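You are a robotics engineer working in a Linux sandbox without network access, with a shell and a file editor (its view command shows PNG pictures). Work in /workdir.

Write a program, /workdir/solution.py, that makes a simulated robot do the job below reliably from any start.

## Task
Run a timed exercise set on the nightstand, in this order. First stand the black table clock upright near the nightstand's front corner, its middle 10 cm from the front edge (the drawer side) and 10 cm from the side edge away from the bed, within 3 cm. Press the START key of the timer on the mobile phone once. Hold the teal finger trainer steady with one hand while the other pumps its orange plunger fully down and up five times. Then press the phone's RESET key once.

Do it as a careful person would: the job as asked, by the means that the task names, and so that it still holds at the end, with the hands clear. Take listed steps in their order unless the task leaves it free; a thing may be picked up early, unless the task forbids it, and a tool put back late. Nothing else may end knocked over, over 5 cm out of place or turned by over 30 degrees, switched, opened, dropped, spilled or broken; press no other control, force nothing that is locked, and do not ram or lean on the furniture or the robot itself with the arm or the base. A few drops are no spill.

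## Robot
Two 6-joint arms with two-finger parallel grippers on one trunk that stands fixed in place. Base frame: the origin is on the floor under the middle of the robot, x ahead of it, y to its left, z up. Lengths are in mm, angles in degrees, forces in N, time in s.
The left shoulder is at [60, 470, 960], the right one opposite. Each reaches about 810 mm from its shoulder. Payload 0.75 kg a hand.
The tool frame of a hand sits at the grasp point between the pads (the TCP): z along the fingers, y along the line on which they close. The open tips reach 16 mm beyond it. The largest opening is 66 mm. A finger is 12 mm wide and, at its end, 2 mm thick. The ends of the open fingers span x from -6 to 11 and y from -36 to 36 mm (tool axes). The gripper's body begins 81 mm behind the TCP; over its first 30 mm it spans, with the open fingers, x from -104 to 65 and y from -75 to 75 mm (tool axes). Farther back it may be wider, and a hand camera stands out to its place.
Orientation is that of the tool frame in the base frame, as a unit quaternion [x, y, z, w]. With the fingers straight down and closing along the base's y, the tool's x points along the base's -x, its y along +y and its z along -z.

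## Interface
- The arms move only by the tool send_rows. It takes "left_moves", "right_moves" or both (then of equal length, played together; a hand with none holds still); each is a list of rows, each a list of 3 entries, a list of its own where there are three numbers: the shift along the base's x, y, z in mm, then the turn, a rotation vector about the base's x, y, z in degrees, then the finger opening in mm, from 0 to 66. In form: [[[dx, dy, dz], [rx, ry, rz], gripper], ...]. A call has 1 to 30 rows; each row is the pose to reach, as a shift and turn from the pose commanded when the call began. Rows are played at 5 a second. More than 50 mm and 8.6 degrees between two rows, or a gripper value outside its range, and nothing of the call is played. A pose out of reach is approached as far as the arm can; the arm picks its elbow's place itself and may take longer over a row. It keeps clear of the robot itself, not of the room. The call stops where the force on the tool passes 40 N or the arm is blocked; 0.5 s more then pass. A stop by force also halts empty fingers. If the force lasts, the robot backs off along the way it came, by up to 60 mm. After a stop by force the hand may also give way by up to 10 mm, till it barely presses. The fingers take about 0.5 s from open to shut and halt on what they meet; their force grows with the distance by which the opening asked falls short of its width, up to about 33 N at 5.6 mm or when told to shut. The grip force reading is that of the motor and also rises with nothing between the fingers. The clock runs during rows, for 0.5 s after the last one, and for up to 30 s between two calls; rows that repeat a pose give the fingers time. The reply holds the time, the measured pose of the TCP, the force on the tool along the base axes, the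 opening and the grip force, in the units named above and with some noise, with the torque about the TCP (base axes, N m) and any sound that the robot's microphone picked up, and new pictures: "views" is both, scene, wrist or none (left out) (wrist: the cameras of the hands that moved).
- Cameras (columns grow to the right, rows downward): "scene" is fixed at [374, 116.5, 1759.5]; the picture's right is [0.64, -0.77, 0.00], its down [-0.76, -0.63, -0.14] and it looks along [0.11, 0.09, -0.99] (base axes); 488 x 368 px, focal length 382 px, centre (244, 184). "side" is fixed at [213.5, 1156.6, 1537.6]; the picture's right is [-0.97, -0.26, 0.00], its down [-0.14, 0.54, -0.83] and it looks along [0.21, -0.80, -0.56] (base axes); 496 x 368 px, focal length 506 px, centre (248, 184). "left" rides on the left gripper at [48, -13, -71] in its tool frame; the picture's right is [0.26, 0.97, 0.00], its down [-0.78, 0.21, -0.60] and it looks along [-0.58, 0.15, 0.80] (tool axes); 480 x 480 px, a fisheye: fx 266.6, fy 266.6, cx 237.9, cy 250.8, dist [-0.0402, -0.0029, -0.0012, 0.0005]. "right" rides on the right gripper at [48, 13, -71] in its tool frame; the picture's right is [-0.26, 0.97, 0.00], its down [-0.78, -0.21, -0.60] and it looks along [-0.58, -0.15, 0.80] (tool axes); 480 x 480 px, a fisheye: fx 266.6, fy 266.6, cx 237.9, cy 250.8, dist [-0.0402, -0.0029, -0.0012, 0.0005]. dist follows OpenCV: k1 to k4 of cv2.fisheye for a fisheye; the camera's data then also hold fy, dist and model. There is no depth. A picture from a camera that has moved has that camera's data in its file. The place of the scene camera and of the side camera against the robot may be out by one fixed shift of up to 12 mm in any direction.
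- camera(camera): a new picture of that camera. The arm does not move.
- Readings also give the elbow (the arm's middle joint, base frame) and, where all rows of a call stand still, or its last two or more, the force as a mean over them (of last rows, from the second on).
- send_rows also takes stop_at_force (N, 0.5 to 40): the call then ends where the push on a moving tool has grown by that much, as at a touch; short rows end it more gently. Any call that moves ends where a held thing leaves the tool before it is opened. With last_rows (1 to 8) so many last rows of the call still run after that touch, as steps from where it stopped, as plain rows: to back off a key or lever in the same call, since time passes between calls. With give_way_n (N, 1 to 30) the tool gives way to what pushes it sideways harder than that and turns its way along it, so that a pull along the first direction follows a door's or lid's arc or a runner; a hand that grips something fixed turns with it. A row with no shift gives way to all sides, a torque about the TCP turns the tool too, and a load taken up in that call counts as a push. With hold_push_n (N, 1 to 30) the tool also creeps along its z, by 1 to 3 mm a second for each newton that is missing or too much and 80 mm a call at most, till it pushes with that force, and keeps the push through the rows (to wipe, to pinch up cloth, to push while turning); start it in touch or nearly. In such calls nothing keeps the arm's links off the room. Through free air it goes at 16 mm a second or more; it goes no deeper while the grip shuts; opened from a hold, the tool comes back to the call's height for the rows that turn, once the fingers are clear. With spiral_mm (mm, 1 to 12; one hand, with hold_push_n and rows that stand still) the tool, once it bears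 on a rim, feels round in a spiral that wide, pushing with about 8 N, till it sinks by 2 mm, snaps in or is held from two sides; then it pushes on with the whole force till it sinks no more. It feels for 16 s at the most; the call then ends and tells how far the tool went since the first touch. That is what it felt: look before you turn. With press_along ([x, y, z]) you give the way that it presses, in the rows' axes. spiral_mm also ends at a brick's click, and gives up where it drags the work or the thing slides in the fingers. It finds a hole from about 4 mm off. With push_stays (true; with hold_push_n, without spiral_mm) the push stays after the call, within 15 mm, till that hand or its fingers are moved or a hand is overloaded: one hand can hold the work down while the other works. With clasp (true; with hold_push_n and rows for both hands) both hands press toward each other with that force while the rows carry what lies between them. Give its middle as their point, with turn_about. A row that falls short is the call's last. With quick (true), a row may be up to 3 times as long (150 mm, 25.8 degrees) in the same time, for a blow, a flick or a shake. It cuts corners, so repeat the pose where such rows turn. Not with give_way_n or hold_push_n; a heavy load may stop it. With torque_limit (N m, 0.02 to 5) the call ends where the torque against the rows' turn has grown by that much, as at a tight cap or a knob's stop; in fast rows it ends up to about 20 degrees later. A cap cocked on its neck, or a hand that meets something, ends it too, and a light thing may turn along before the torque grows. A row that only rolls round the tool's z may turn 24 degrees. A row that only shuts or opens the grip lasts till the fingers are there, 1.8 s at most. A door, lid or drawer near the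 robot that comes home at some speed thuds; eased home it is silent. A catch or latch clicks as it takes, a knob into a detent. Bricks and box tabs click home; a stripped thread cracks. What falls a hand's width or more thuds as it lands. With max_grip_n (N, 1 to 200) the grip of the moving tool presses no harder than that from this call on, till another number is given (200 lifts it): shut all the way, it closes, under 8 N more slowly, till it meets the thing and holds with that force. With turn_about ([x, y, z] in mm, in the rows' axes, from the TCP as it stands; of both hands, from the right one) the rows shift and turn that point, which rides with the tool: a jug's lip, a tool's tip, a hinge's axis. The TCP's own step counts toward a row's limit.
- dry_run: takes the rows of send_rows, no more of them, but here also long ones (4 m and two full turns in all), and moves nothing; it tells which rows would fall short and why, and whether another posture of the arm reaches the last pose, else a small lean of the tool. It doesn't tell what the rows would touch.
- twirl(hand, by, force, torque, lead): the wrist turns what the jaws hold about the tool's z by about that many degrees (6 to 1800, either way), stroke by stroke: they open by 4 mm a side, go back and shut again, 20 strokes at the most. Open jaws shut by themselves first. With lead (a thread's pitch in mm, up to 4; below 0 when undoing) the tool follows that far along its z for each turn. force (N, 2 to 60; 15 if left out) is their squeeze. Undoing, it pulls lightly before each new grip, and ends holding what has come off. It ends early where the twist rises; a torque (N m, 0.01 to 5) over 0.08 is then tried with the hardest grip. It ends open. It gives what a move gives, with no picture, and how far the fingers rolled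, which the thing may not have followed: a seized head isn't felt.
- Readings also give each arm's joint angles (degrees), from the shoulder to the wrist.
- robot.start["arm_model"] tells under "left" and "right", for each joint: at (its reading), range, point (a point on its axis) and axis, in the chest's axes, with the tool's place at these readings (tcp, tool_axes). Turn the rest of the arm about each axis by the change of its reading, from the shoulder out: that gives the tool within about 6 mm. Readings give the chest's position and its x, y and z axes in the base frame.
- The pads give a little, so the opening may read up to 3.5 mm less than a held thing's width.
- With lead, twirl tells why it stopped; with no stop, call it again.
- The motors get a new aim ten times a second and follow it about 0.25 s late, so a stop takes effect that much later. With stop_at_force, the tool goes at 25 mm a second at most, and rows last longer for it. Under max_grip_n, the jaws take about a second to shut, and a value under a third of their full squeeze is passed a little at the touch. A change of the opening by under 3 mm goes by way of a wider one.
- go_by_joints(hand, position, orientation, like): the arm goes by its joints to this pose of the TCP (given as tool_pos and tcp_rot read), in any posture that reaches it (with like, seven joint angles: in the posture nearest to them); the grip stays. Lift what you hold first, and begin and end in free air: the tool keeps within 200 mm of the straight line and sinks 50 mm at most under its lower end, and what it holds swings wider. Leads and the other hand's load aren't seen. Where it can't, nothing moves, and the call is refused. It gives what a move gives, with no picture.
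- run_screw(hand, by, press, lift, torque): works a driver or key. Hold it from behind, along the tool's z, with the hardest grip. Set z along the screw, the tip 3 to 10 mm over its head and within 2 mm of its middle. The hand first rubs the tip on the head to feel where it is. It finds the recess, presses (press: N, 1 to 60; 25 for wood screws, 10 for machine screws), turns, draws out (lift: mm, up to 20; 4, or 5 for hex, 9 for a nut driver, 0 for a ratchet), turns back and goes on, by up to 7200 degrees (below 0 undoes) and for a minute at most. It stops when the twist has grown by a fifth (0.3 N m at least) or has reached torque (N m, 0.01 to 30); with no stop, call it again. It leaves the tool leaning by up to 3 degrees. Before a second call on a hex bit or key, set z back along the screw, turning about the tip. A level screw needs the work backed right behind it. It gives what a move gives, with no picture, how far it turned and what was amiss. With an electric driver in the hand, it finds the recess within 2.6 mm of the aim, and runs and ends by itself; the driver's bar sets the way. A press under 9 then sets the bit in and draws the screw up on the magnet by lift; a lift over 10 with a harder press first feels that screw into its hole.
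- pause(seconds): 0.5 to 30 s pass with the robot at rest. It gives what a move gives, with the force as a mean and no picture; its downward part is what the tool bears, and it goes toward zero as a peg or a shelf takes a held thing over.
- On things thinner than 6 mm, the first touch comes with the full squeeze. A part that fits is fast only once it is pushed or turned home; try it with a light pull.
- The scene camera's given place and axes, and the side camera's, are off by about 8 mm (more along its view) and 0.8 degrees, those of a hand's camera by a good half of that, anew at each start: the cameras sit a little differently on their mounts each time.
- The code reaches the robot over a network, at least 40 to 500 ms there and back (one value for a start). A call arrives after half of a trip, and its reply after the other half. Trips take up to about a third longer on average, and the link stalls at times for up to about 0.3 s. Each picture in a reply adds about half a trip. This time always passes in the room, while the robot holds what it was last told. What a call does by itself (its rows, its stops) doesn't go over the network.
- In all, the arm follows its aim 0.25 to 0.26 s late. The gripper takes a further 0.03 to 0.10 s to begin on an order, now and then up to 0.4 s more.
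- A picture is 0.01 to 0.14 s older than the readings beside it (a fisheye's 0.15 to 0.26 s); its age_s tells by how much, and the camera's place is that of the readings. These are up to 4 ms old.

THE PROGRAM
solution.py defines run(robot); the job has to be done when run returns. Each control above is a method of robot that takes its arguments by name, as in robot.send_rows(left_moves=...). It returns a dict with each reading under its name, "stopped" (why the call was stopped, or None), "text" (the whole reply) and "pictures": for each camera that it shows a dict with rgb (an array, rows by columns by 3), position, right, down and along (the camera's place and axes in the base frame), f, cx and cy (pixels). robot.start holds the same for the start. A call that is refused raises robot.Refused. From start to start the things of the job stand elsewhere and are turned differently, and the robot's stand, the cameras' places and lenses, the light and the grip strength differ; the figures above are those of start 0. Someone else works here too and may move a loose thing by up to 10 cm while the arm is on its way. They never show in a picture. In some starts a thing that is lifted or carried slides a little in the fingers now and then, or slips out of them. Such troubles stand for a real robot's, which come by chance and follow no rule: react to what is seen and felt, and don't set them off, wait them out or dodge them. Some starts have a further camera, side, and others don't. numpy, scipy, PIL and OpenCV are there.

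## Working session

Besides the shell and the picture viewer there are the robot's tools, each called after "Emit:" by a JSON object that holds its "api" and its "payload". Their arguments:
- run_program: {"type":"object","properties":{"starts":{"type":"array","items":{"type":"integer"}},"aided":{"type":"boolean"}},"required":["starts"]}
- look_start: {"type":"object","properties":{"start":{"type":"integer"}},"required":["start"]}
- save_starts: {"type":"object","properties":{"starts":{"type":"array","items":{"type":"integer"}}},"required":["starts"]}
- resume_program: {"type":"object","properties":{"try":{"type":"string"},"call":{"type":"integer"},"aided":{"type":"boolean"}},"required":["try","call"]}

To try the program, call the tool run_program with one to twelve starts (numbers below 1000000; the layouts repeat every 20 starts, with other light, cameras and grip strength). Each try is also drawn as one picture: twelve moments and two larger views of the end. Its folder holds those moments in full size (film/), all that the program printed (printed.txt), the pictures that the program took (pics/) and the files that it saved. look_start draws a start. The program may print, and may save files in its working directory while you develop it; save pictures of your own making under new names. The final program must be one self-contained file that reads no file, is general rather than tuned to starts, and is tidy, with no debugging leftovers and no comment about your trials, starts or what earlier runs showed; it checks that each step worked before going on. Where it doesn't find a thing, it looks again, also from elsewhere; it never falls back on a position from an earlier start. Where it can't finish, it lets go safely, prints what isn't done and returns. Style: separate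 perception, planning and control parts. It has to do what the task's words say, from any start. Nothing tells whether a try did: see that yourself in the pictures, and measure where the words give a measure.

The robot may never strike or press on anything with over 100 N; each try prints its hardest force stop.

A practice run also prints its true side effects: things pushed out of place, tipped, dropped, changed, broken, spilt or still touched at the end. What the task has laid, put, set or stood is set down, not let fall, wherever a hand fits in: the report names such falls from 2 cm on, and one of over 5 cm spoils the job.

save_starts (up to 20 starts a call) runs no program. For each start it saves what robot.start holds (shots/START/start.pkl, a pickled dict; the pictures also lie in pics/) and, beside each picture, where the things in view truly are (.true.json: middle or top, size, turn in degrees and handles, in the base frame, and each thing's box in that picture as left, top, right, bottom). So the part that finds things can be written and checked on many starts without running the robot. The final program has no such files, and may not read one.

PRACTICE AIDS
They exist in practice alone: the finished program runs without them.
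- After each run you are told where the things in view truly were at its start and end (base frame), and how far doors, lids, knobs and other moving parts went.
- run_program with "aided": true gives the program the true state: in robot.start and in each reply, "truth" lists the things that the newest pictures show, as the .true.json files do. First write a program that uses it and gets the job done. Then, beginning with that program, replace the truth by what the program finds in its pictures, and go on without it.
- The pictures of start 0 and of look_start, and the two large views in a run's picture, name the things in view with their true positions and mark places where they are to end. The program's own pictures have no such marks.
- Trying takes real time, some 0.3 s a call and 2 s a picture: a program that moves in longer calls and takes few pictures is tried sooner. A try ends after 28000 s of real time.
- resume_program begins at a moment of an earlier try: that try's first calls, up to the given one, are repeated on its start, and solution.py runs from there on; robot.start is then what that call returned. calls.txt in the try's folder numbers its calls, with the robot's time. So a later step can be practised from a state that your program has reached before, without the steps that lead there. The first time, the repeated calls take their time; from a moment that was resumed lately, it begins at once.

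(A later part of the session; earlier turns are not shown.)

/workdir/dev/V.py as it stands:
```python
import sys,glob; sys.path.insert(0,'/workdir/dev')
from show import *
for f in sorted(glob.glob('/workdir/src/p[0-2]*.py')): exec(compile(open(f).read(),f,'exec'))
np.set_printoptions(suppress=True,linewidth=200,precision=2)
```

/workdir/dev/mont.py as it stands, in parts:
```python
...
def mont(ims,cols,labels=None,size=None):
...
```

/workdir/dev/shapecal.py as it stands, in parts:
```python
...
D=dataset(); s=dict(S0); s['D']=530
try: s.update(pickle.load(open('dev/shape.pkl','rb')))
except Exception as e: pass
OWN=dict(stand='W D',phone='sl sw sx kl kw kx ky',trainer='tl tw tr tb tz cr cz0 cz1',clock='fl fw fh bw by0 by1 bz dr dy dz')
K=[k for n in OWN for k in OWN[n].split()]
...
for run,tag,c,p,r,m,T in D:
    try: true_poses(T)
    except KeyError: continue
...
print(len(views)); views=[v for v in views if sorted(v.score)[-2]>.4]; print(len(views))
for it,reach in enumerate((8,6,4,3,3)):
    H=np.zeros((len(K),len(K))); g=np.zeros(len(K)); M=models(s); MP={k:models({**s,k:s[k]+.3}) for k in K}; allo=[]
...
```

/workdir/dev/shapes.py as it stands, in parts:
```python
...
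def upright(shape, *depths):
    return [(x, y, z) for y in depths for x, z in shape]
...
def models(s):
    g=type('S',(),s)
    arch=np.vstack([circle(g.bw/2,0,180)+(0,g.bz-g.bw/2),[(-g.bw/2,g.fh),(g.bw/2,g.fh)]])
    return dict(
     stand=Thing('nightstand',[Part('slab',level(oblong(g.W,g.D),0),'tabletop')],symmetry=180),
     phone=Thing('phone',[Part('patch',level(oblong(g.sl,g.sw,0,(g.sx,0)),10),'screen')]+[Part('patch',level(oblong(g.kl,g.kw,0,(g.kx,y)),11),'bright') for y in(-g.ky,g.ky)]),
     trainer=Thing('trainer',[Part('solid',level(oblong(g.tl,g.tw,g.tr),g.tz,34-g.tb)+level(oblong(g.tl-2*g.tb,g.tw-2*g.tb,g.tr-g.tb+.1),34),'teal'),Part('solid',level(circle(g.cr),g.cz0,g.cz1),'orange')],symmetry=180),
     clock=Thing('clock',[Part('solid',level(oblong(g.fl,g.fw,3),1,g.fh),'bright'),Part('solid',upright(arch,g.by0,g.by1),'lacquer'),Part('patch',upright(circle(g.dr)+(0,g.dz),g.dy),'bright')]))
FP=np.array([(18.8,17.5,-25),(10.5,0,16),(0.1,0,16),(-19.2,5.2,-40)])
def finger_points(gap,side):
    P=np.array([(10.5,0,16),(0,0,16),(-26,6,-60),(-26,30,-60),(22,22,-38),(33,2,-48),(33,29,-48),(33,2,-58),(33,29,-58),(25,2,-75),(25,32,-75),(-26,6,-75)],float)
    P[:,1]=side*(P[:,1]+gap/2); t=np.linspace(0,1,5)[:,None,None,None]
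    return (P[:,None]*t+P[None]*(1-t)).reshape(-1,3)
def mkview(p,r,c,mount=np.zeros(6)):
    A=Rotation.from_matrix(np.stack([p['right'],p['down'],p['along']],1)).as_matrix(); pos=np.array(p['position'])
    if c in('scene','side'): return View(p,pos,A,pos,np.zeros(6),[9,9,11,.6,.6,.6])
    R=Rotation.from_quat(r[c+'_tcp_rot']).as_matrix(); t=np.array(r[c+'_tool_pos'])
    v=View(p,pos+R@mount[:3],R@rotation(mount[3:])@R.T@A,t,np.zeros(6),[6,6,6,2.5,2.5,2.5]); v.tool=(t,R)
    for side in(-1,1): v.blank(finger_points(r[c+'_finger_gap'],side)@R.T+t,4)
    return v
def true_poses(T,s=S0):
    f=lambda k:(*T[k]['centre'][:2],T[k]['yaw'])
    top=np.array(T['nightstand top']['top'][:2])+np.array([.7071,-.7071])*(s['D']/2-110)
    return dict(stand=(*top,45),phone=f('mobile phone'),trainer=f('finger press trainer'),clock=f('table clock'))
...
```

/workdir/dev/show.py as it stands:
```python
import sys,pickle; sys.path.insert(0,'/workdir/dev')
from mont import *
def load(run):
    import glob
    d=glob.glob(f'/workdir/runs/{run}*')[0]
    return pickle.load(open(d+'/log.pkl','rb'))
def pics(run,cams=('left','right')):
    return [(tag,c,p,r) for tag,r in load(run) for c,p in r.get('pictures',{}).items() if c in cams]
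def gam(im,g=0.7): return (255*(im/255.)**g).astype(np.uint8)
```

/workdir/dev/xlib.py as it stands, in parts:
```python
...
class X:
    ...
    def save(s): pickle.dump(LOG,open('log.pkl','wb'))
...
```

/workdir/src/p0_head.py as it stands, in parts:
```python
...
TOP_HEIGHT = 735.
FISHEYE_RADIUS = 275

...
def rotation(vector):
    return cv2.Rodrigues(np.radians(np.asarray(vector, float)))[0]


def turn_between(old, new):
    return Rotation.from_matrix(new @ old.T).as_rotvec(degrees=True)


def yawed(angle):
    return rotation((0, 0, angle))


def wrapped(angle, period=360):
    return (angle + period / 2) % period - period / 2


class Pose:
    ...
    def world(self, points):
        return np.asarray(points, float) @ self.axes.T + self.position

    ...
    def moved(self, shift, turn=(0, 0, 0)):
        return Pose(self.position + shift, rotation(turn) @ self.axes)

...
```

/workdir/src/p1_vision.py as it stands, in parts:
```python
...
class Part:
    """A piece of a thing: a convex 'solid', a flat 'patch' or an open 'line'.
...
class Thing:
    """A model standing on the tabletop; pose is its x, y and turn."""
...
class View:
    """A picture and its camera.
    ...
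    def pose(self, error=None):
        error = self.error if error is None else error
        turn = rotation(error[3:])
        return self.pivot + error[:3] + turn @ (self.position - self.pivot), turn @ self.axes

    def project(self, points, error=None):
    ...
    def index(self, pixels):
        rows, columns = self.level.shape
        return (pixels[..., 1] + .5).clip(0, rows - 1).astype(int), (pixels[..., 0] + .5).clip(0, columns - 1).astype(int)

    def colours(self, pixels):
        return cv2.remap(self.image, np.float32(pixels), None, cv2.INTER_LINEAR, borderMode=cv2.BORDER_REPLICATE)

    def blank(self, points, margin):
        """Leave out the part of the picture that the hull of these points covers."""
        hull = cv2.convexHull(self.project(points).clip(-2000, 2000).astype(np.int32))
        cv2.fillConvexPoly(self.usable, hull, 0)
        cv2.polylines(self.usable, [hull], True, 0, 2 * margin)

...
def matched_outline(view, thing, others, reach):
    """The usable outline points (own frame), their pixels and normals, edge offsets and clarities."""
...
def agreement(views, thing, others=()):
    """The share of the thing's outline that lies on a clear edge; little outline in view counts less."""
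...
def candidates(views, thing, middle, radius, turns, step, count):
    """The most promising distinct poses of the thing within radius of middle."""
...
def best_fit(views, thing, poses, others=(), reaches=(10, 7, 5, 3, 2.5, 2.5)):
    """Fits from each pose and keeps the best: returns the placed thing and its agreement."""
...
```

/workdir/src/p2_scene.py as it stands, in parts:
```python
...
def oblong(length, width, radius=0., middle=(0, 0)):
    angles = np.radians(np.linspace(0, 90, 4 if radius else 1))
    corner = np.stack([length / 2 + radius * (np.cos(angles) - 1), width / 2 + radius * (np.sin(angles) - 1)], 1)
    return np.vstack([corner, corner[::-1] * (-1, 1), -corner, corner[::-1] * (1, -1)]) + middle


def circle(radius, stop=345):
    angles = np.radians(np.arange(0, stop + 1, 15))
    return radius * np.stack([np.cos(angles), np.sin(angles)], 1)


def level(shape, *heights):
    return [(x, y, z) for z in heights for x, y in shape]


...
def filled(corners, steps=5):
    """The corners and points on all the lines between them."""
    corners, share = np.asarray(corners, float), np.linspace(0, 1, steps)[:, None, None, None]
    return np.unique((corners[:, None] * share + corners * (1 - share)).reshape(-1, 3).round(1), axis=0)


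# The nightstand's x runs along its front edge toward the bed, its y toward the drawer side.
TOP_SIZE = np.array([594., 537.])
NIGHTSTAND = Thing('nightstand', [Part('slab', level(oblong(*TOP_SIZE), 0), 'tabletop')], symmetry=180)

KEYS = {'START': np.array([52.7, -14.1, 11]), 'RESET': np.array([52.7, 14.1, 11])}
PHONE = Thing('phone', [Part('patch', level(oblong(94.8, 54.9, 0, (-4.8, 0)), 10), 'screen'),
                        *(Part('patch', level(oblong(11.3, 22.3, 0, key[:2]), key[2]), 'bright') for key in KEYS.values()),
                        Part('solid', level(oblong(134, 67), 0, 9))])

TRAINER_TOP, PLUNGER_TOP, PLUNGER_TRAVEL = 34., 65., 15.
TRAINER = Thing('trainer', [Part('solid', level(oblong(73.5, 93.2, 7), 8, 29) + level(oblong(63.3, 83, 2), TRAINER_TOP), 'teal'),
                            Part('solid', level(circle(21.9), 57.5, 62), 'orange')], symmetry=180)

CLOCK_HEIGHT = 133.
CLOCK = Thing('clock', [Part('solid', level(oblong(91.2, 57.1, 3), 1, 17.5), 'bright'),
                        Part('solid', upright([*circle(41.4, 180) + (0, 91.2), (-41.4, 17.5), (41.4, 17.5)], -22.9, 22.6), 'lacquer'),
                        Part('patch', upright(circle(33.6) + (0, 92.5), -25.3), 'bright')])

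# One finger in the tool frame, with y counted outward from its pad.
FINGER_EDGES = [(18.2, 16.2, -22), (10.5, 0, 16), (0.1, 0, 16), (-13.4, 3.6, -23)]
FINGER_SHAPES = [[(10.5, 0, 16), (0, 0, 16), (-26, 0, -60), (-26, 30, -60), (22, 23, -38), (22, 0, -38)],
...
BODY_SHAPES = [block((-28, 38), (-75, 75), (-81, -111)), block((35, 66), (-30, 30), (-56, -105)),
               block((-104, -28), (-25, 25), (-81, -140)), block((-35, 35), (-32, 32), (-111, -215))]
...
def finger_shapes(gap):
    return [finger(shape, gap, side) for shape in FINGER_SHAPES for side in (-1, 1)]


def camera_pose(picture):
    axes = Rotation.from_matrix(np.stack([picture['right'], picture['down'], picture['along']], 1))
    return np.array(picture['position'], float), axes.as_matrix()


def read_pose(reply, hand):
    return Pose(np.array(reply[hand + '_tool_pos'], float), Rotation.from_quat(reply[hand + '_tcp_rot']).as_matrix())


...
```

```bash
cd /workdir && cat >> src/p2_scene.py <<'EOF'


def search(views, model, middle, radius, turns, others=()):
    """The best placing of the model within radius of middle, and its agreement with the views."""
    return best_fit(views, model, candidates(views, model, middle, radius, turns, 12, 4), others)


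def align_on_phone(views):
    """Finds the phone's lit screen in each view and shifts the views till they agree on its place."""
    sightings = [(*search([view], PHONE, WORK_AREA, 280, range(0, 180, 12)), view) for view in views]
    sightings = [sighting for sighting in sightings if sighting[1] > SEEN]
    if not sightings:
        return None
    places = np.array([phone.pose[:2] for phone, _, _ in sightings])
    trust = np.array([score for _, score, _ in sightings])
    support = (np.linalg.norm(places[:, None] - places, axis=2) < 90) @ trust
    best = max(zip(support, sightings), key=lambda item: item[0] + 0.1 / item[1][2].doubt[3])[1][0]
    for view in views:
        view.error = view.expected.copy() if all(view is not seen for _, _, seen in sightings) else view.error
    for phone, _, view in sightings:
        if np.linalg.norm(phone.pose[:2] - best.pose[:2]) < 90:
            turn = yawed(wrapped(best.pose[2] - phone.pose[2], 180))
            pivot = turn @ (view.pivot + view.error[:3] - phone.world((0, 0, 0))) + best.world((0, 0, 0))
            view.error = np.r_[pivot - view.pivot, turn_between(np.eye(3), turn @ rotation(view.error[3:]))]
        else:
            view.error = view.expected.copy()
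    ends = [best.at((*best.world((-4.8 + 4.8 * side, 0, 0))[:2], best.pose[2] + 90 - 90 * side)).pose for side in (1, -1)]
    return best_fit(views, PHONE, ends)[0]


def survey(views):
    """Finds all the things afresh. Returns them by name, or None if one of them is not seen."""
    phone = align_on_phone(views)
    if phone is None:
        return None
    things = [phone]
    for model, radius, turns in ((TRAINER, 280, range(0, 180, 15)), (NIGHTSTAND, 210, range(13, 78, 4)), (CLOCK, 350, range(0, 360, 15))):
        things.append(search(views, model, phone.pose, radius, turns, things)[0])
        fit(views, things, things, (6, 4, 3))
    return {thing.name: thing for thing in things}
EOF
sed -i 's/^FISHEYE_RADIUS = 275/FISHEYE_RADIUS = 275\nWORK_AREA = (520., 80.)\nSEEN = 0.4/' src/p0_head.py
cat > dev/U.py <<'EOF'
from V import *
MOUNTS=pickle.load(open('dev/mounts.pkl','rb'))
def mkview(p,r,c,mount=np.zeros(6)):
    pos,A=camera_pose(p)
    if c in('scene','side'): v=View(p,pos,A,pos,np.zeros(6),[9,9,11,.6,.6,.6])
    else:
        t=read_pose(r,c); R=t.axes
        v=View(p,pos+R@mount[:3],R@rotation(mount[3:])@R.T@A,t.position,np.zeros(6),[6,6,6,3,3,3])
        for s in finger_shapes(r[c+'_finger_gap']): v.blank(t.world(filled(s)),4)
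    v.name=c
    return v
def truth_of(run):
    T={}
    for tag,r in load(run):
        for t in r.get('truth',[]): T[t['name']]=t
    return T
def true_poses(T):
    f=lambda k:np.array((*T[k]['centre'][:2],T[k]['yaw']))
    top=np.array(T['nightstand top']['top'][:2])+np.array([.7071,-.7071])*(TOP_SIZE[1]/2-110)
    return dict(nightstand=np.array((*top,45)),phone=f('mobile phone'),trainer=f('finger press trainer'),clock=f('table clock'))
def draw(v,things,k=1):
    im=cv2.resize(gam(v.image.clip(0,255)),None,fx=k,fy=k); im[cv2.resize(v.usable,None,fx=k,fy=k)==0]//=2
    for t in things:
        m=matched_outline(v,t,things,3)
        if m is None: continue
        for p,o,c in zip(m[1],m[3],m[4]): cv2.circle(im,(int((p[0]+.5)*k),int((p[1]+.5)*k)),1,(0,255,0) if c*np.exp(-(o/1.8)**2)>.4 else (255,0,0),-1 if k>1 else 0)
    return im
EOF
cat > dev/t.py <<'EOF'
from U import *
import time
for run in sorted(glob.glob('runs/00[56]*')):
    run=run[5:]; TP=true_poses(truth_of(run))
    vs=[mkview(p,r,c,MOUNTS.get((run,c))) for tag,c,p,r in pics(run,('left','right','scene','side')) if tag=='survey']
    t=time.time(); th=survey(vs); L=list(th.values())
    print(run,len(vs),round(time.time()-t,1),*[f"{n[:3]} {np.r_[x.pose[:2]-TP[n][:2],wrapped(x.pose[2]-TP[n][2],x.symmetry)].round(0)} {agreement(vs,x,L):.2f}" for n,x in th.items()],flush=True)
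EOF
python dev/t.py
```

```text
005_start1 4 8.0 pho [-6. -1.  0.] 0.83 tra [-4. -0.  0.] 0.64 nig [14. 20.  0.] 0.63 clo [  -6.    1. -179.] 0.77
005_start3 4 7.6 pho [-0.  4.  0.] 0.87 tra [1. 4. 0.] 0.74 nig [19. 25.  0.] 0.59 clo [  -0.    6. -180.] 0.78
005_start5 4 7.5 pho [-7.  2. -0.] 0.80 tra [-5.  3. -1.] 0.67 nig [12. 22. -0.] 0.70 clo [  -6.    4. -180.] 0.80
005_start6 4 7.2 pho [-4.  0. -0.] 0.77 tra [-2.  0.  0.] 0.68 nig [14. 20.  0.] 0.66 clo [ -2.   2. 180.] 0.74
006_start13 4 6.9 pho [-17.   0.   0.] 0.64 tra [-13.   2.   0.] 0.52 nig [-15.   6.   1.] 0.73 clo [-13.   2. 179.] 0.66
006_start14 4 6.3 pho [-12.  -3.  -1.] 0.73 tra [-10.  -0.  -0.] 0.55 nig [-10.   2.  -0.] 0.61 clo [-11.   1. 180.] 0.71
006_start16 4 7.0 pho [-5.  3.  0.] 0.87 tra [-2.  3.  0.] 0.75 nig [15. 25.  0.] 0.58 clo [ -3.   4. 179.] 0.80
006_start17 4 6.9 pho [-12.  -3.  -0.] 0.82 tra [-10.  -1.  -0.] 0.72 nig [-9.  6.  0.] 0.67 clo [  -9.    0. -179.] 0.75
006_start18 4 6.5 pho [-10.  -7.  -0.] 0.84 tra [-6. -5. -0.] 0.72 nig [-6. -2. -0.] 0.62 clo [ -7.  -4. 179.] 0.77
006_start19 4 7.0 pho [-8. -7. -0.] 0.84 tra [-7. -6. -1.] 0.69 nig [14. 12. -0.] 0.71 clo [-8. -5. -0.] 0.81
006_start2 4 6.5 pho [-5.  4. -0.] 0.81 tra [-4.  4.  1.] 0.75 nig [17. 24. -0.] 0.71 clo [ -5.   4. 180.] 0.81
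006_start4 4 6.9 pho [-6. -3. -0.] 0.85 tra [-4. -1. -0.] 0.73 nig [-3.  1.  1.] 0.66 clo [ -4.  -1. 180.] 0.80
006_start7 4 8.3 pho [-9. -4.  1.] 0.77 tra [-5. -3.  0.] 0.71 nig [-7.  1.  1.] 0.73 clo [ -6.  -1. 180.] 0.79
006_start9 4 8.8 pho [-5.  5.  0.] 0.87 tra [-2.  5.  0.] 0.70 nig [15. 25.  0.] 0.58 clo [  -2.    6. -180.] 0.80
```

```bash
cd /workdir && cat > dev/t.py <<'EOF'
from U import *
import time
ims=[]
for run in ('005_start3','006_start4'):
    TP=true_poses(truth_of(run))
    vs=[mkview(p,r,c,MOUNTS.get((run,c))) for tag,c,p,r in pics(run,('left','right','scene','side')) if tag=='survey']
    t=time.time(); th=survey(vs); L=list(th.values())
    ims+=[draw(v,L) for v in vs]; print([v.error.round(1) for v in vs])
save('dev/a.png',mont(ims,4))
EOF
python dev/t.py
```

```text
[array([-4.1,  8.7,  4.9,  0.4,  0.4, -0.7]), array([ 8.2, -4.3, -5.8, -1. ,  2.7,  1.1]), array([-4.8, -0.9,  0.6, -5.2,  4.5,  5.5]), array([-3.5,  3. ,  3.2,  0.2, -0.1, -0.5])]
[array([-7.1,  2.2, -5.2,  0.2,  0.4,  0.1]), array([ 0.1,  0.4,  4.3,  3.9,  4.8, -5.5]), array([ 5.9,  4.5, -8.4,  0.4,  0.5, -1.1]), array([ -6.4, -13.3,  -0.6,  -0.2,   1. ,  -0.1])]
```

View /workdir/dev/a.png

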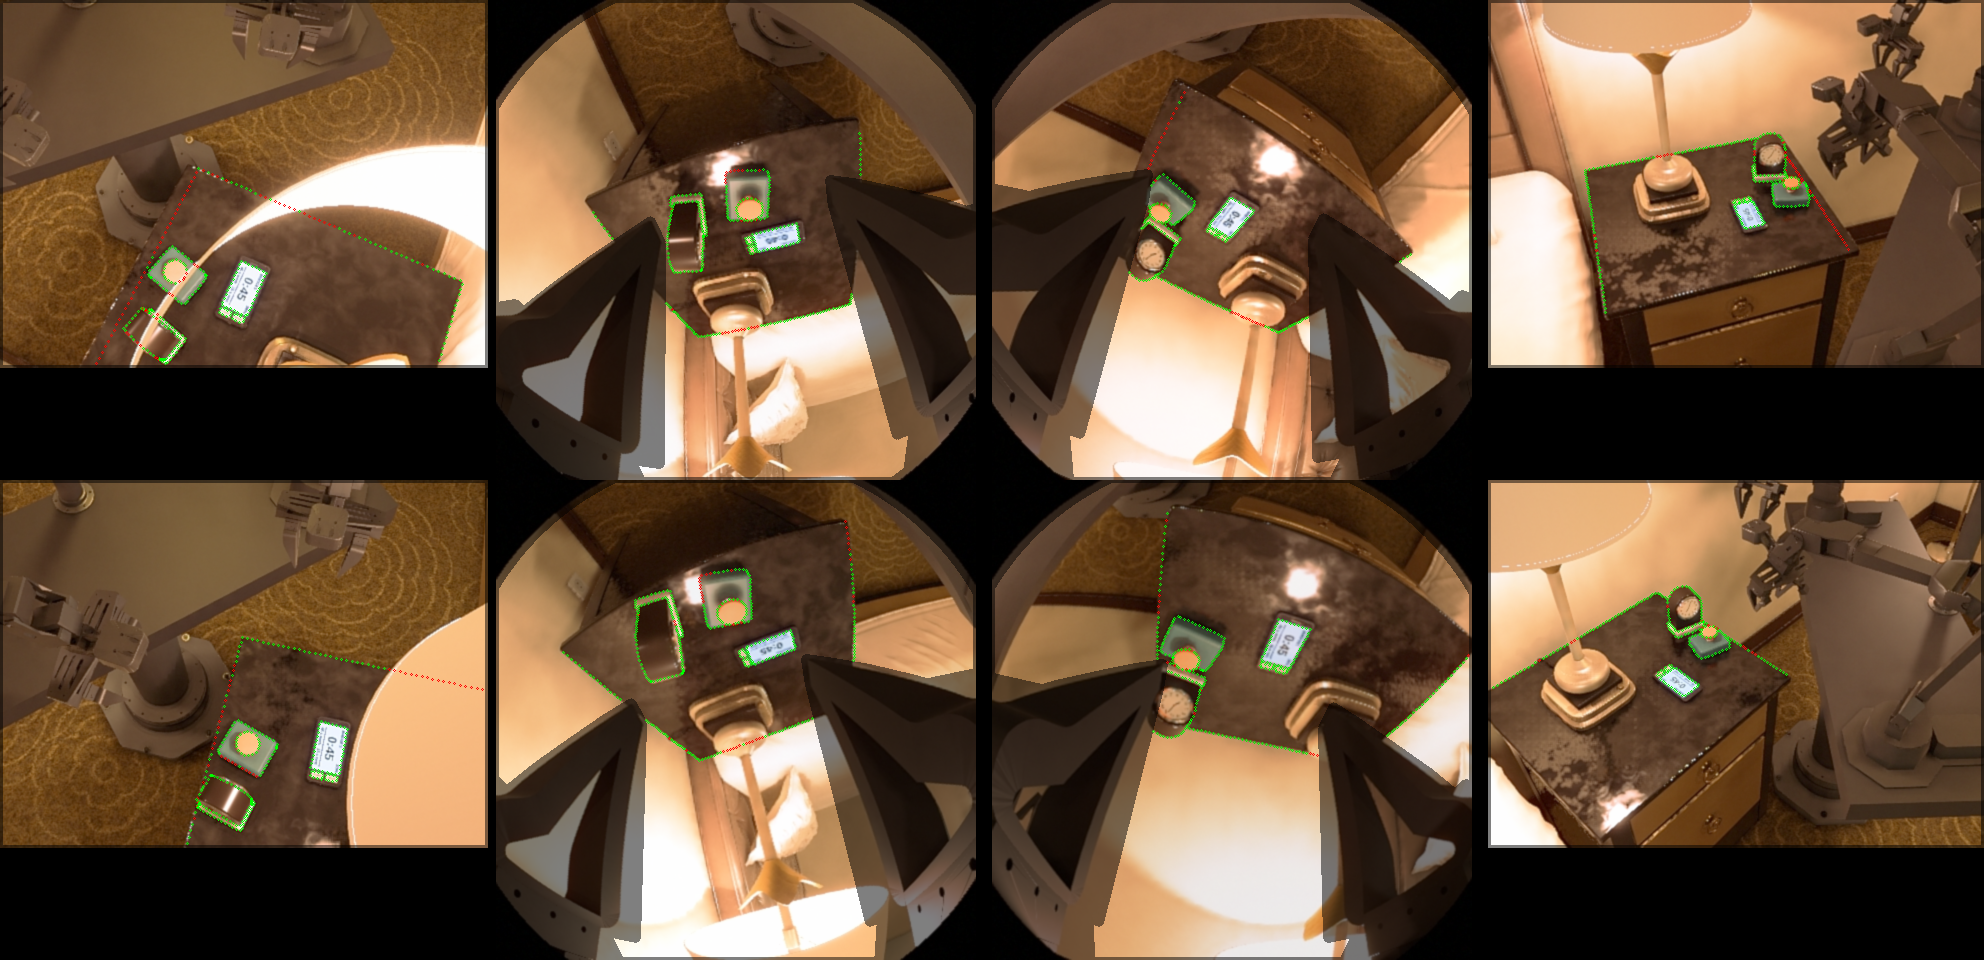

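```bash
cd /workdir && cat > dev/t.py <<'EOF'
from U import *
# rectified top view in the frame of the true marker, views aligned on phone/trainer/clock only
ims=[]
for run in ('005_start3','006_start4','006_start9'):
    T=truth_of(run); TP=true_poses(T)
    th=[m.at(TP[m.name]) for m in (PHONE,TRAINER,CLOCK)]
    for tag,c,p,r in pics(run,('left','right','scene','side')):
        if tag!='survey': continue
        v=mkview(p,r,c,MOUNTS.get((run,c))); fit([v],th,[],(30,25,20,15,10,7,5,3,3,3))
        N=NIGHTSTAND.at(TP['nightstand']); g=np.arange(-360,360,1.5)
        P=N.world(np.stack([*np.meshgrid(g,-g),np.zeros((480,480))],-1)); im=gam(v.colours(v.project(P)).clip(0,255))
        for x in(-300,300):
            for k in range(0,480,12): im[k:k+3,int((x+360)/1.5)]=(0,255,0)
        for y in(-268.5,268.5):
            for k in range(0,480,12): im[int((360-y)/1.5),k:k+3]=(0,255,0)
        ims.append(im)
save('dev/a.png',mont(ims,4))
EOF
python dev/t.py
```

```text
(no output)
```

View /workdir/dev/a.png

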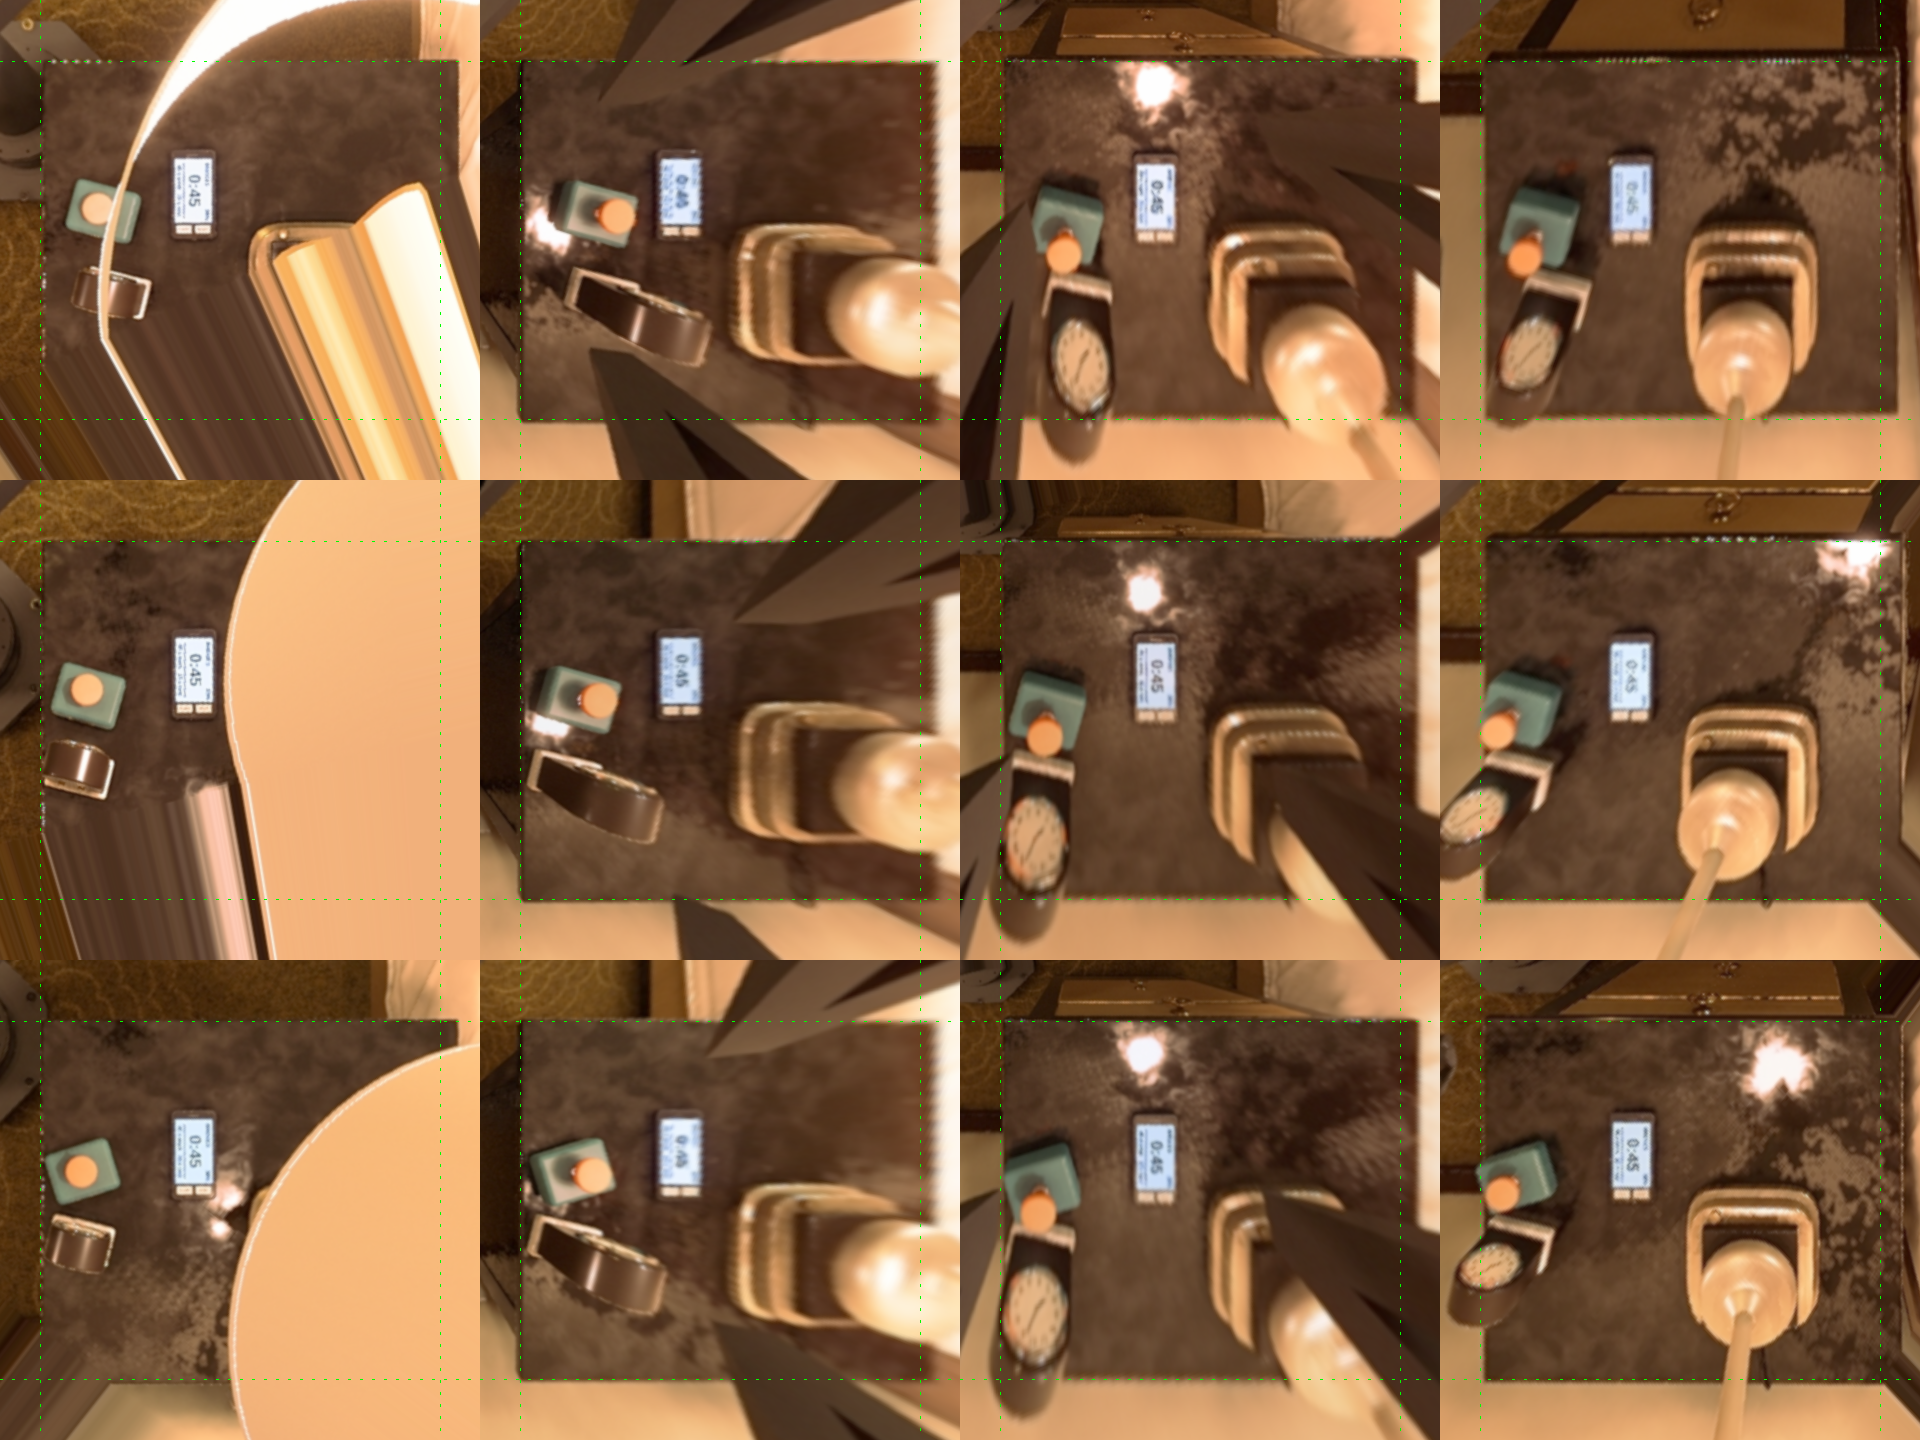

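```bash
cd /workdir && python - <<'EOF'
import pickle
s=pickle.load(open('dev/shape.pkl','rb')); s.update(W=622,D=540,ou=15,ow=0,ph=10,kh=11); pickle.dump(s,open('dev/shape.pkl','wb'))
t=open('dev/shapes.py').read()
t=t.replace("*(s['D']/2-110)","*(s['D']/2-110+s['ow'])+np.array([.7071,.7071])*s['ou']")
t=t.replace(",Part('patch',upright(circle(g.dr)+(0,g.dz),g.dy),'bright')]","]")
t=t.replace("(g.sx,0)),10)","(g.sx,0)),g.ph)").replace("(g.kx,y)),11)","(g.kx,y)),g.kh)")
t=t.replace("for side in(-1,1): v.blank(finger_points(r[c+'_finger_gap'],side)@R.T+t,4)","for sh in finger_shapes(r[c+'_finger_gap']): v.blank(filled(sh)@R.T+t,4)")
open('dev/shapes.py','w').write(t)
t=open('dev/shapecal.py').read()
t=t.replace("stand='W D'","stand='W D ou ow'").replace(" dr dy dz'","'").replace("kx ky'","kx ky ph kh'").replace("(8,6,4,3,3)","(6,4,3,3,3,3)")
open('dev/shapecal.py','w').write(t)
EOF
python dev/shapecal.py
```

```text
0
0Traceback (most recent call last):
  File "/workdir/dev/shapecal.py", line 41, in <module>
    print(reach,np.median(abs(np.concatenate(allo))).round(2),{k:s[k] for k in K},flush=True)
                              ~~~~~~~~~~~~~~^^^^^^
ValueError: need at least one array to concatenate
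```

```bash
cd /workdir && sed -i 's/try: true_poses(T)/try: true_poses(T,s)/' dev/shapecal.py && python dev/shapecal.py
```

```text
182
180
6 0.25 {'W': 621.36, 'D': 540.5, 'ou': 15.77, 'ow': -1.54, 'sl': 94.92, 'sw': 54.94, 'sx': -5.04, 'kl': 11.35, 'kw': 22.35, 'kx': 52.82, 'ky': 14.13, 'ph': 9.38, 'kh': 9.76, 'tl': 73.47, 'tw': 93.18, 'tr': 6.77, 'tb': 5.38, 'tz': 7.96, 'cr': 21.96, 'cz0': 57.36, 'cz1': 61.68, 'fl': 90.84, 'fw': 57.2, 'fh': 17.91, 'bw': 82.85, 'by0': -22.91, 'by1': 22.64, 'bz': 132.34}
4 0.22 {'W': 621.2, 'D': 540.78, 'ou': 15.72, 'ow': -1.6, 'sl': 94.91, 'sw': 54.89, 'sx': -5.01, 'kl': 11.34, 'kw': 22.33, 'kx': 52.74, 'ky': 14.13, 'ph': 9.46, 'kh': 10.03, 'tl': 73.58, 'tw': 93.29, 'tr': 6.85, 'tb': 5.49, 'tz': 7.7, 'cr': 21.92, 'cz0': 57.17, 'cz1': 61.62, 'fl': 90.83, 'fw': 57.16, 'fh': 18.04, 'bw': 82.93, 'by0': -23.0, 'by1': 22.6, 'bz': 132.34}
3 0.21 {'W': 621.16, 'D': 540.83, 'ou': 15.73, 'ow': -1.61, 'sl': 94.9, 'sw': 54.88, 'sx': -5.02, 'kl': 11.34, 'kw': 22.32, 'kx': 52.74, 'ky': 14.12, 'ph': 9.43, 'kh': 9.99, 'tl': 73.64, 'tw': 93.32, 'tr': 6.89, 'tb': 5.55, 'tz': 7.57, 'cr': 21.92, 'cz0': 57.07, 'cz1': 61.58, 'fl': 90.84, 'fw': 57.1, 'fh': 18.16, 'bw': 83.0, 'by0': -23.07, 'by1': 22.61, 'bz': 132.29}
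3 0.21 {'W': 621.14, 'D': 540.88, 'ou': 15.73, 'ow': -1.6, 'sl': 94.9, 'sw': 54.87, 'sx': -5.03, 'kl': 11.34, 'kw': 22.32, 'kx': 52.73, 'ky': 14.12, 'ph': 9.44, 'kh': 10.0, 'tl': 73.65, 'tw': 93.34, 'tr': 6.92, 'tb': 5.56, 'tz': 7.52, 'cr': 21.91, 'cz0': 57.0, 'cz1': 61.57, 'fl': 90.86, 'fw': 57.05, 'fh': 18.18, 'bw': 83.03, 'by0': -23.1, 'by1': 22.58, 'bz': 132.32}
3 0.21 {'W': 621.14, 'D': 540.88, 'ou': 15.72, 'ow': -1.58, 'sl': 94.9, 'sw': 54.87, 'sx': -5.02, 'kl': 11.35, 'kw': 22.32, 'kx': 52.73, 'ky': 14.12, 'ph': 9.43, 'kh': 10.0, 'tl': 73.65, 'tw': 93.34, 'tr': 6.92, 'tb': 5.57, 'tz': 7.5, 'cr': 21.91, 'cz0': 56.97, 'cz1': 61.57, 'fl': 90.83, 'fw': 57.03, 'fh': 18.22, 'bw': 83.04, 'by0': -23.11, 'by1': 22.58, 'bz': 132.33}
3 0.21 {'W': 621.12, 'D': 540.86, 'ou': 15.72, 'ow': -1.55, 'sl': 94.89, 'sw': 54.86, 'sx': -5.02, 'kl': 11.34, 'kw': 22.32, 'kx': 52.72, 'ky': 14.12, 'ph': 9.43, 'kh': 10.0, 'tl': 73.65, 'tw': 93.34, 'tr': 6.91, 'tb': 5.57, 'tz': 7.5, 'cr': 21.9, 'cz0': 56.94, 'cz1': 61.57, 'fl': 90.81, 'fw': 57.04, 'fh': 18.24, 'bw': 83.06, 'by0': -23.13, 'by1': 22.55, 'bz': 132.34}
```

View /workdir/start0/pics/000_scene.png

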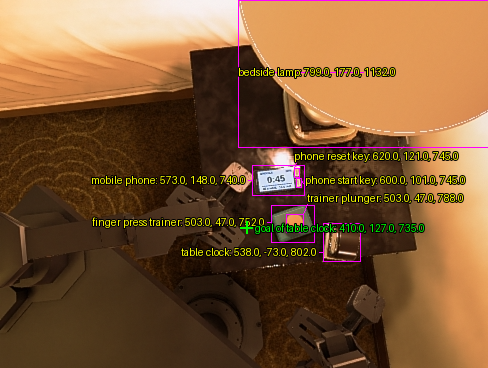

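```bash
cd /workdir && python - <<'EOF'
p='/workdir/src/p2_scene.py'; s=open(p).read()
a=s.index("# The nightstand's x runs"); b=s.index("# One finger in the tool frame")
s=s[:a]+'''# The nightstand's x runs along its front edge toward the bed, its y toward the drawer side.
TOP_SIZE = np.array([621., 541.])
NIGHTSTAND = Thing('nightstand', [Part('slab', level(oblong(*TOP_SIZE), 0), 'tabletop')], symmetry=180)

SCREEN_MIDDLE = np.array([-5., 0., 9.5])
KEYS = {'START': np.array([52.7, -14.1, 10.5]), 'RESET': np.array([52.7, 14.1, 10.5])}
PHONE = Thing('phone', [Part('patch', level(oblong(94.9, 54.9), 0) + SCREEN_MIDDLE, 'screen'),
                        *(Part('patch', level(oblong(11.3, 22.3), -0.5) + key, 'bright') for key in KEYS.values()),
                        Part('solid', level(oblong(134, 67), 0, 9))])

TRAINER_TOP, PLUNGER_TOP, PLUNGER_TRAVEL = 34., 64., 15.
TRAINER = Thing('trainer', [Part('solid', level(oblong(73.6, 93.3, 7), 7.5, 28.5) + level(oblong(62.5, 82.2, 1.5), 34), 'teal'),
                            Part('solid', level(circle(21.9), 57, 61.6), 'orange')], symmetry=180)

CLOCK_HEIGHT = 133.
CLOCK_ARCH = [*circle(41.5, 180) + (0, 90.8), (-41.5, 18.2), (41.5, 18.2)]
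CLOCK = Thing('clock', [Part('solid', level(oblong(90.8, 57, 3), 1, 18.2), 'bright'),
                        Part('solid', upright(CLOCK_ARCH, -22.9, 22.9), 'lacquer')], symmetry=180)

'''+s[b:]
s=s.replace("(CLOCK, 350, range(0, 360, 15))","(CLOCK, 350, range(0, 180, 15))").replace("(-4.8 + 4.8 * side, 0, 0)","(-5 + 5 * side, 0, 0)")
open(p,'w').write(s)
p='dev/U.py'; s=open(p).read()
s=s.replace("*(TOP_SIZE[1]/2-110)","*158.9+np.array([.7071,.7071])*15.7"); open(p,'w').write(s)
EOF
cat > dev/t.py <<'EOF'
from U import *
import time
ims=[]
for run in sorted(glob.glob('runs/00[56]*')):
    run=run[5:]; TP=true_poses(truth_of(run))
    P=[x for x in pics(run,('left','right','scene','side')) if x[0]=='survey']
    vs=[mkview(p,r,c,MOUNTS.get((run,c))) for tag,c,p,r in P]
    t=time.time(); th=survey(vs); L=list(th.values())
    print(run,len(vs),round(time.time()-t,1),*[f"{n[:3]} {np.r_[x.pose[:2]-TP[n][:2],wrapped(x.pose[2]-TP[n][2],x.symmetry)].round(0)} {agreement(vs,x,L):.2f}" for n,x in th.items()],flush=True)
    E={v.name:v.error for v in vs}; r=P[0][3]
    if run[-2:] in('t3','t4','t9','17'):
      for v in vs:
        if v.name in('side','scene'):
            im=cv2.resize(gam(v.image.clip(0,255),.5),None,fx=3,fy=3,interpolation=cv2.INTER_CUBIC)
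            h='left' if v.name=='side' or run[-2:] in('t4','t9') else 'right'
            tp=read_pose(r,h).moved(E[h][:3],E[h][3:])
            for s in BODY_SHAPES+finger_shapes(66):
                cv2.polylines(im,[cv2.convexHull(((v.project(tp.world(s))+.5)*3).astype(np.int32))],True,(0,255,0),1)
            x,y=(v.project(tp.world((0,0,-90)))*3).astype(int); x=np.clip(x-240,0,im.shape[1]-480); y=np.clip(y-240,0,im.shape[0]-480)
            ims.append(im[y:y+480,x:x+480])
save('dev/a.png',mont(ims,4))
EOF
python dev/t.py
```

```text
005_start1 4 5.9 pho [-4. -3.  0.] 0.82 tra [-3. -2.  0.] 0.63 nig [-5. -3.  0.] 0.73 clo [-4. -1.  1.] 0.78
005_start3 4 5.7 pho [2. 3. 0.] 0.87 tra [2. 3. 0.] 0.74 nig [2. 4. 0.] 0.72 clo [2. 4. 0.] 0.77
005_start5 4 5.5 pho [-4.  1. -0.] 0.79 tra [-3.  2. -1.] 0.66 nig [-5.  2.  0.] 0.76 clo [-4.  2. -0.] 0.80
005_start6 4 5.2 pho [-1. -0. -0.] 0.77 tra [ 0. -0.  0.] 0.67 nig [-2.  0.  0.] 0.77 clo [ 1.  1. -0.] 0.74
006_start13 4 5.1 pho [-5.  4. -0.] 0.69 tra [-4.  5. -0.] 0.52 nig [-6.  4.  0.] 0.78 clo [-4.  4. -1.] 0.67
006_start14 4 5.2 pho [-2.  2. -0.] 0.76 tra [-3.  3. -0.] 0.55 nig [-3.  1. -0.] 0.75 clo [-3.  3. -0.] 0.75
006_start16 4 5.4 pho [-3.  1.  0.] 0.87 tra [-1.  2.  0.] 0.75 nig [-3.  2.  0.] 0.68 clo [-1.  2. -1.] 0.79
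006_start17 4 5.5 pho [-2. -1.  0.] 0.86 tra [-1. -1. -0.] 0.75 nig [-2. -1.  0.] 0.76 clo [-1. -1.  1.] 0.77
006_start18 4 5.1 pho [-1. -4. -0.] 0.86 tra [ 0. -3. -1.] 0.73 nig [-1. -3. -0.] 0.68 clo [-1. -3. -1.] 0.80
006_start19 4 5.6 pho [-7. -8. -0.] 0.84 tra [-7. -7. -1.] 0.69 nig [-7. -9. -0.] 0.80 clo [-7. -7. -0.] 0.82
006_start2 4 5.4 pho [-4.  3.  0.] 0.81 tra [-3.  3.  1.] 0.75 nig [-4.  3.  0.] 0.81 clo [-4.  3. -0.] 0.81
006_start4 4 5.7 pho [1. 1. 0.] 0.87 tra [2. 2. 0.] 0.74 nig [1. 2. 0.] 0.72 clo [2. 2. 0.] 0.81
006_start7 4 5.7 pho [-1.  1.  1.] 0.82 tra [ 1. -0.  0.] 0.71 nig [-3.  2.  1.] 0.82 clo [0. 1. 0.] 0.81
006_start9 4 6.2 pho [-2.  4.  0.] 0.87 tra [-0.  3.  0.] 0.71 nig [-3.  4.  0.] 0.67 clo [-1.  4.  0.] 0.79
```

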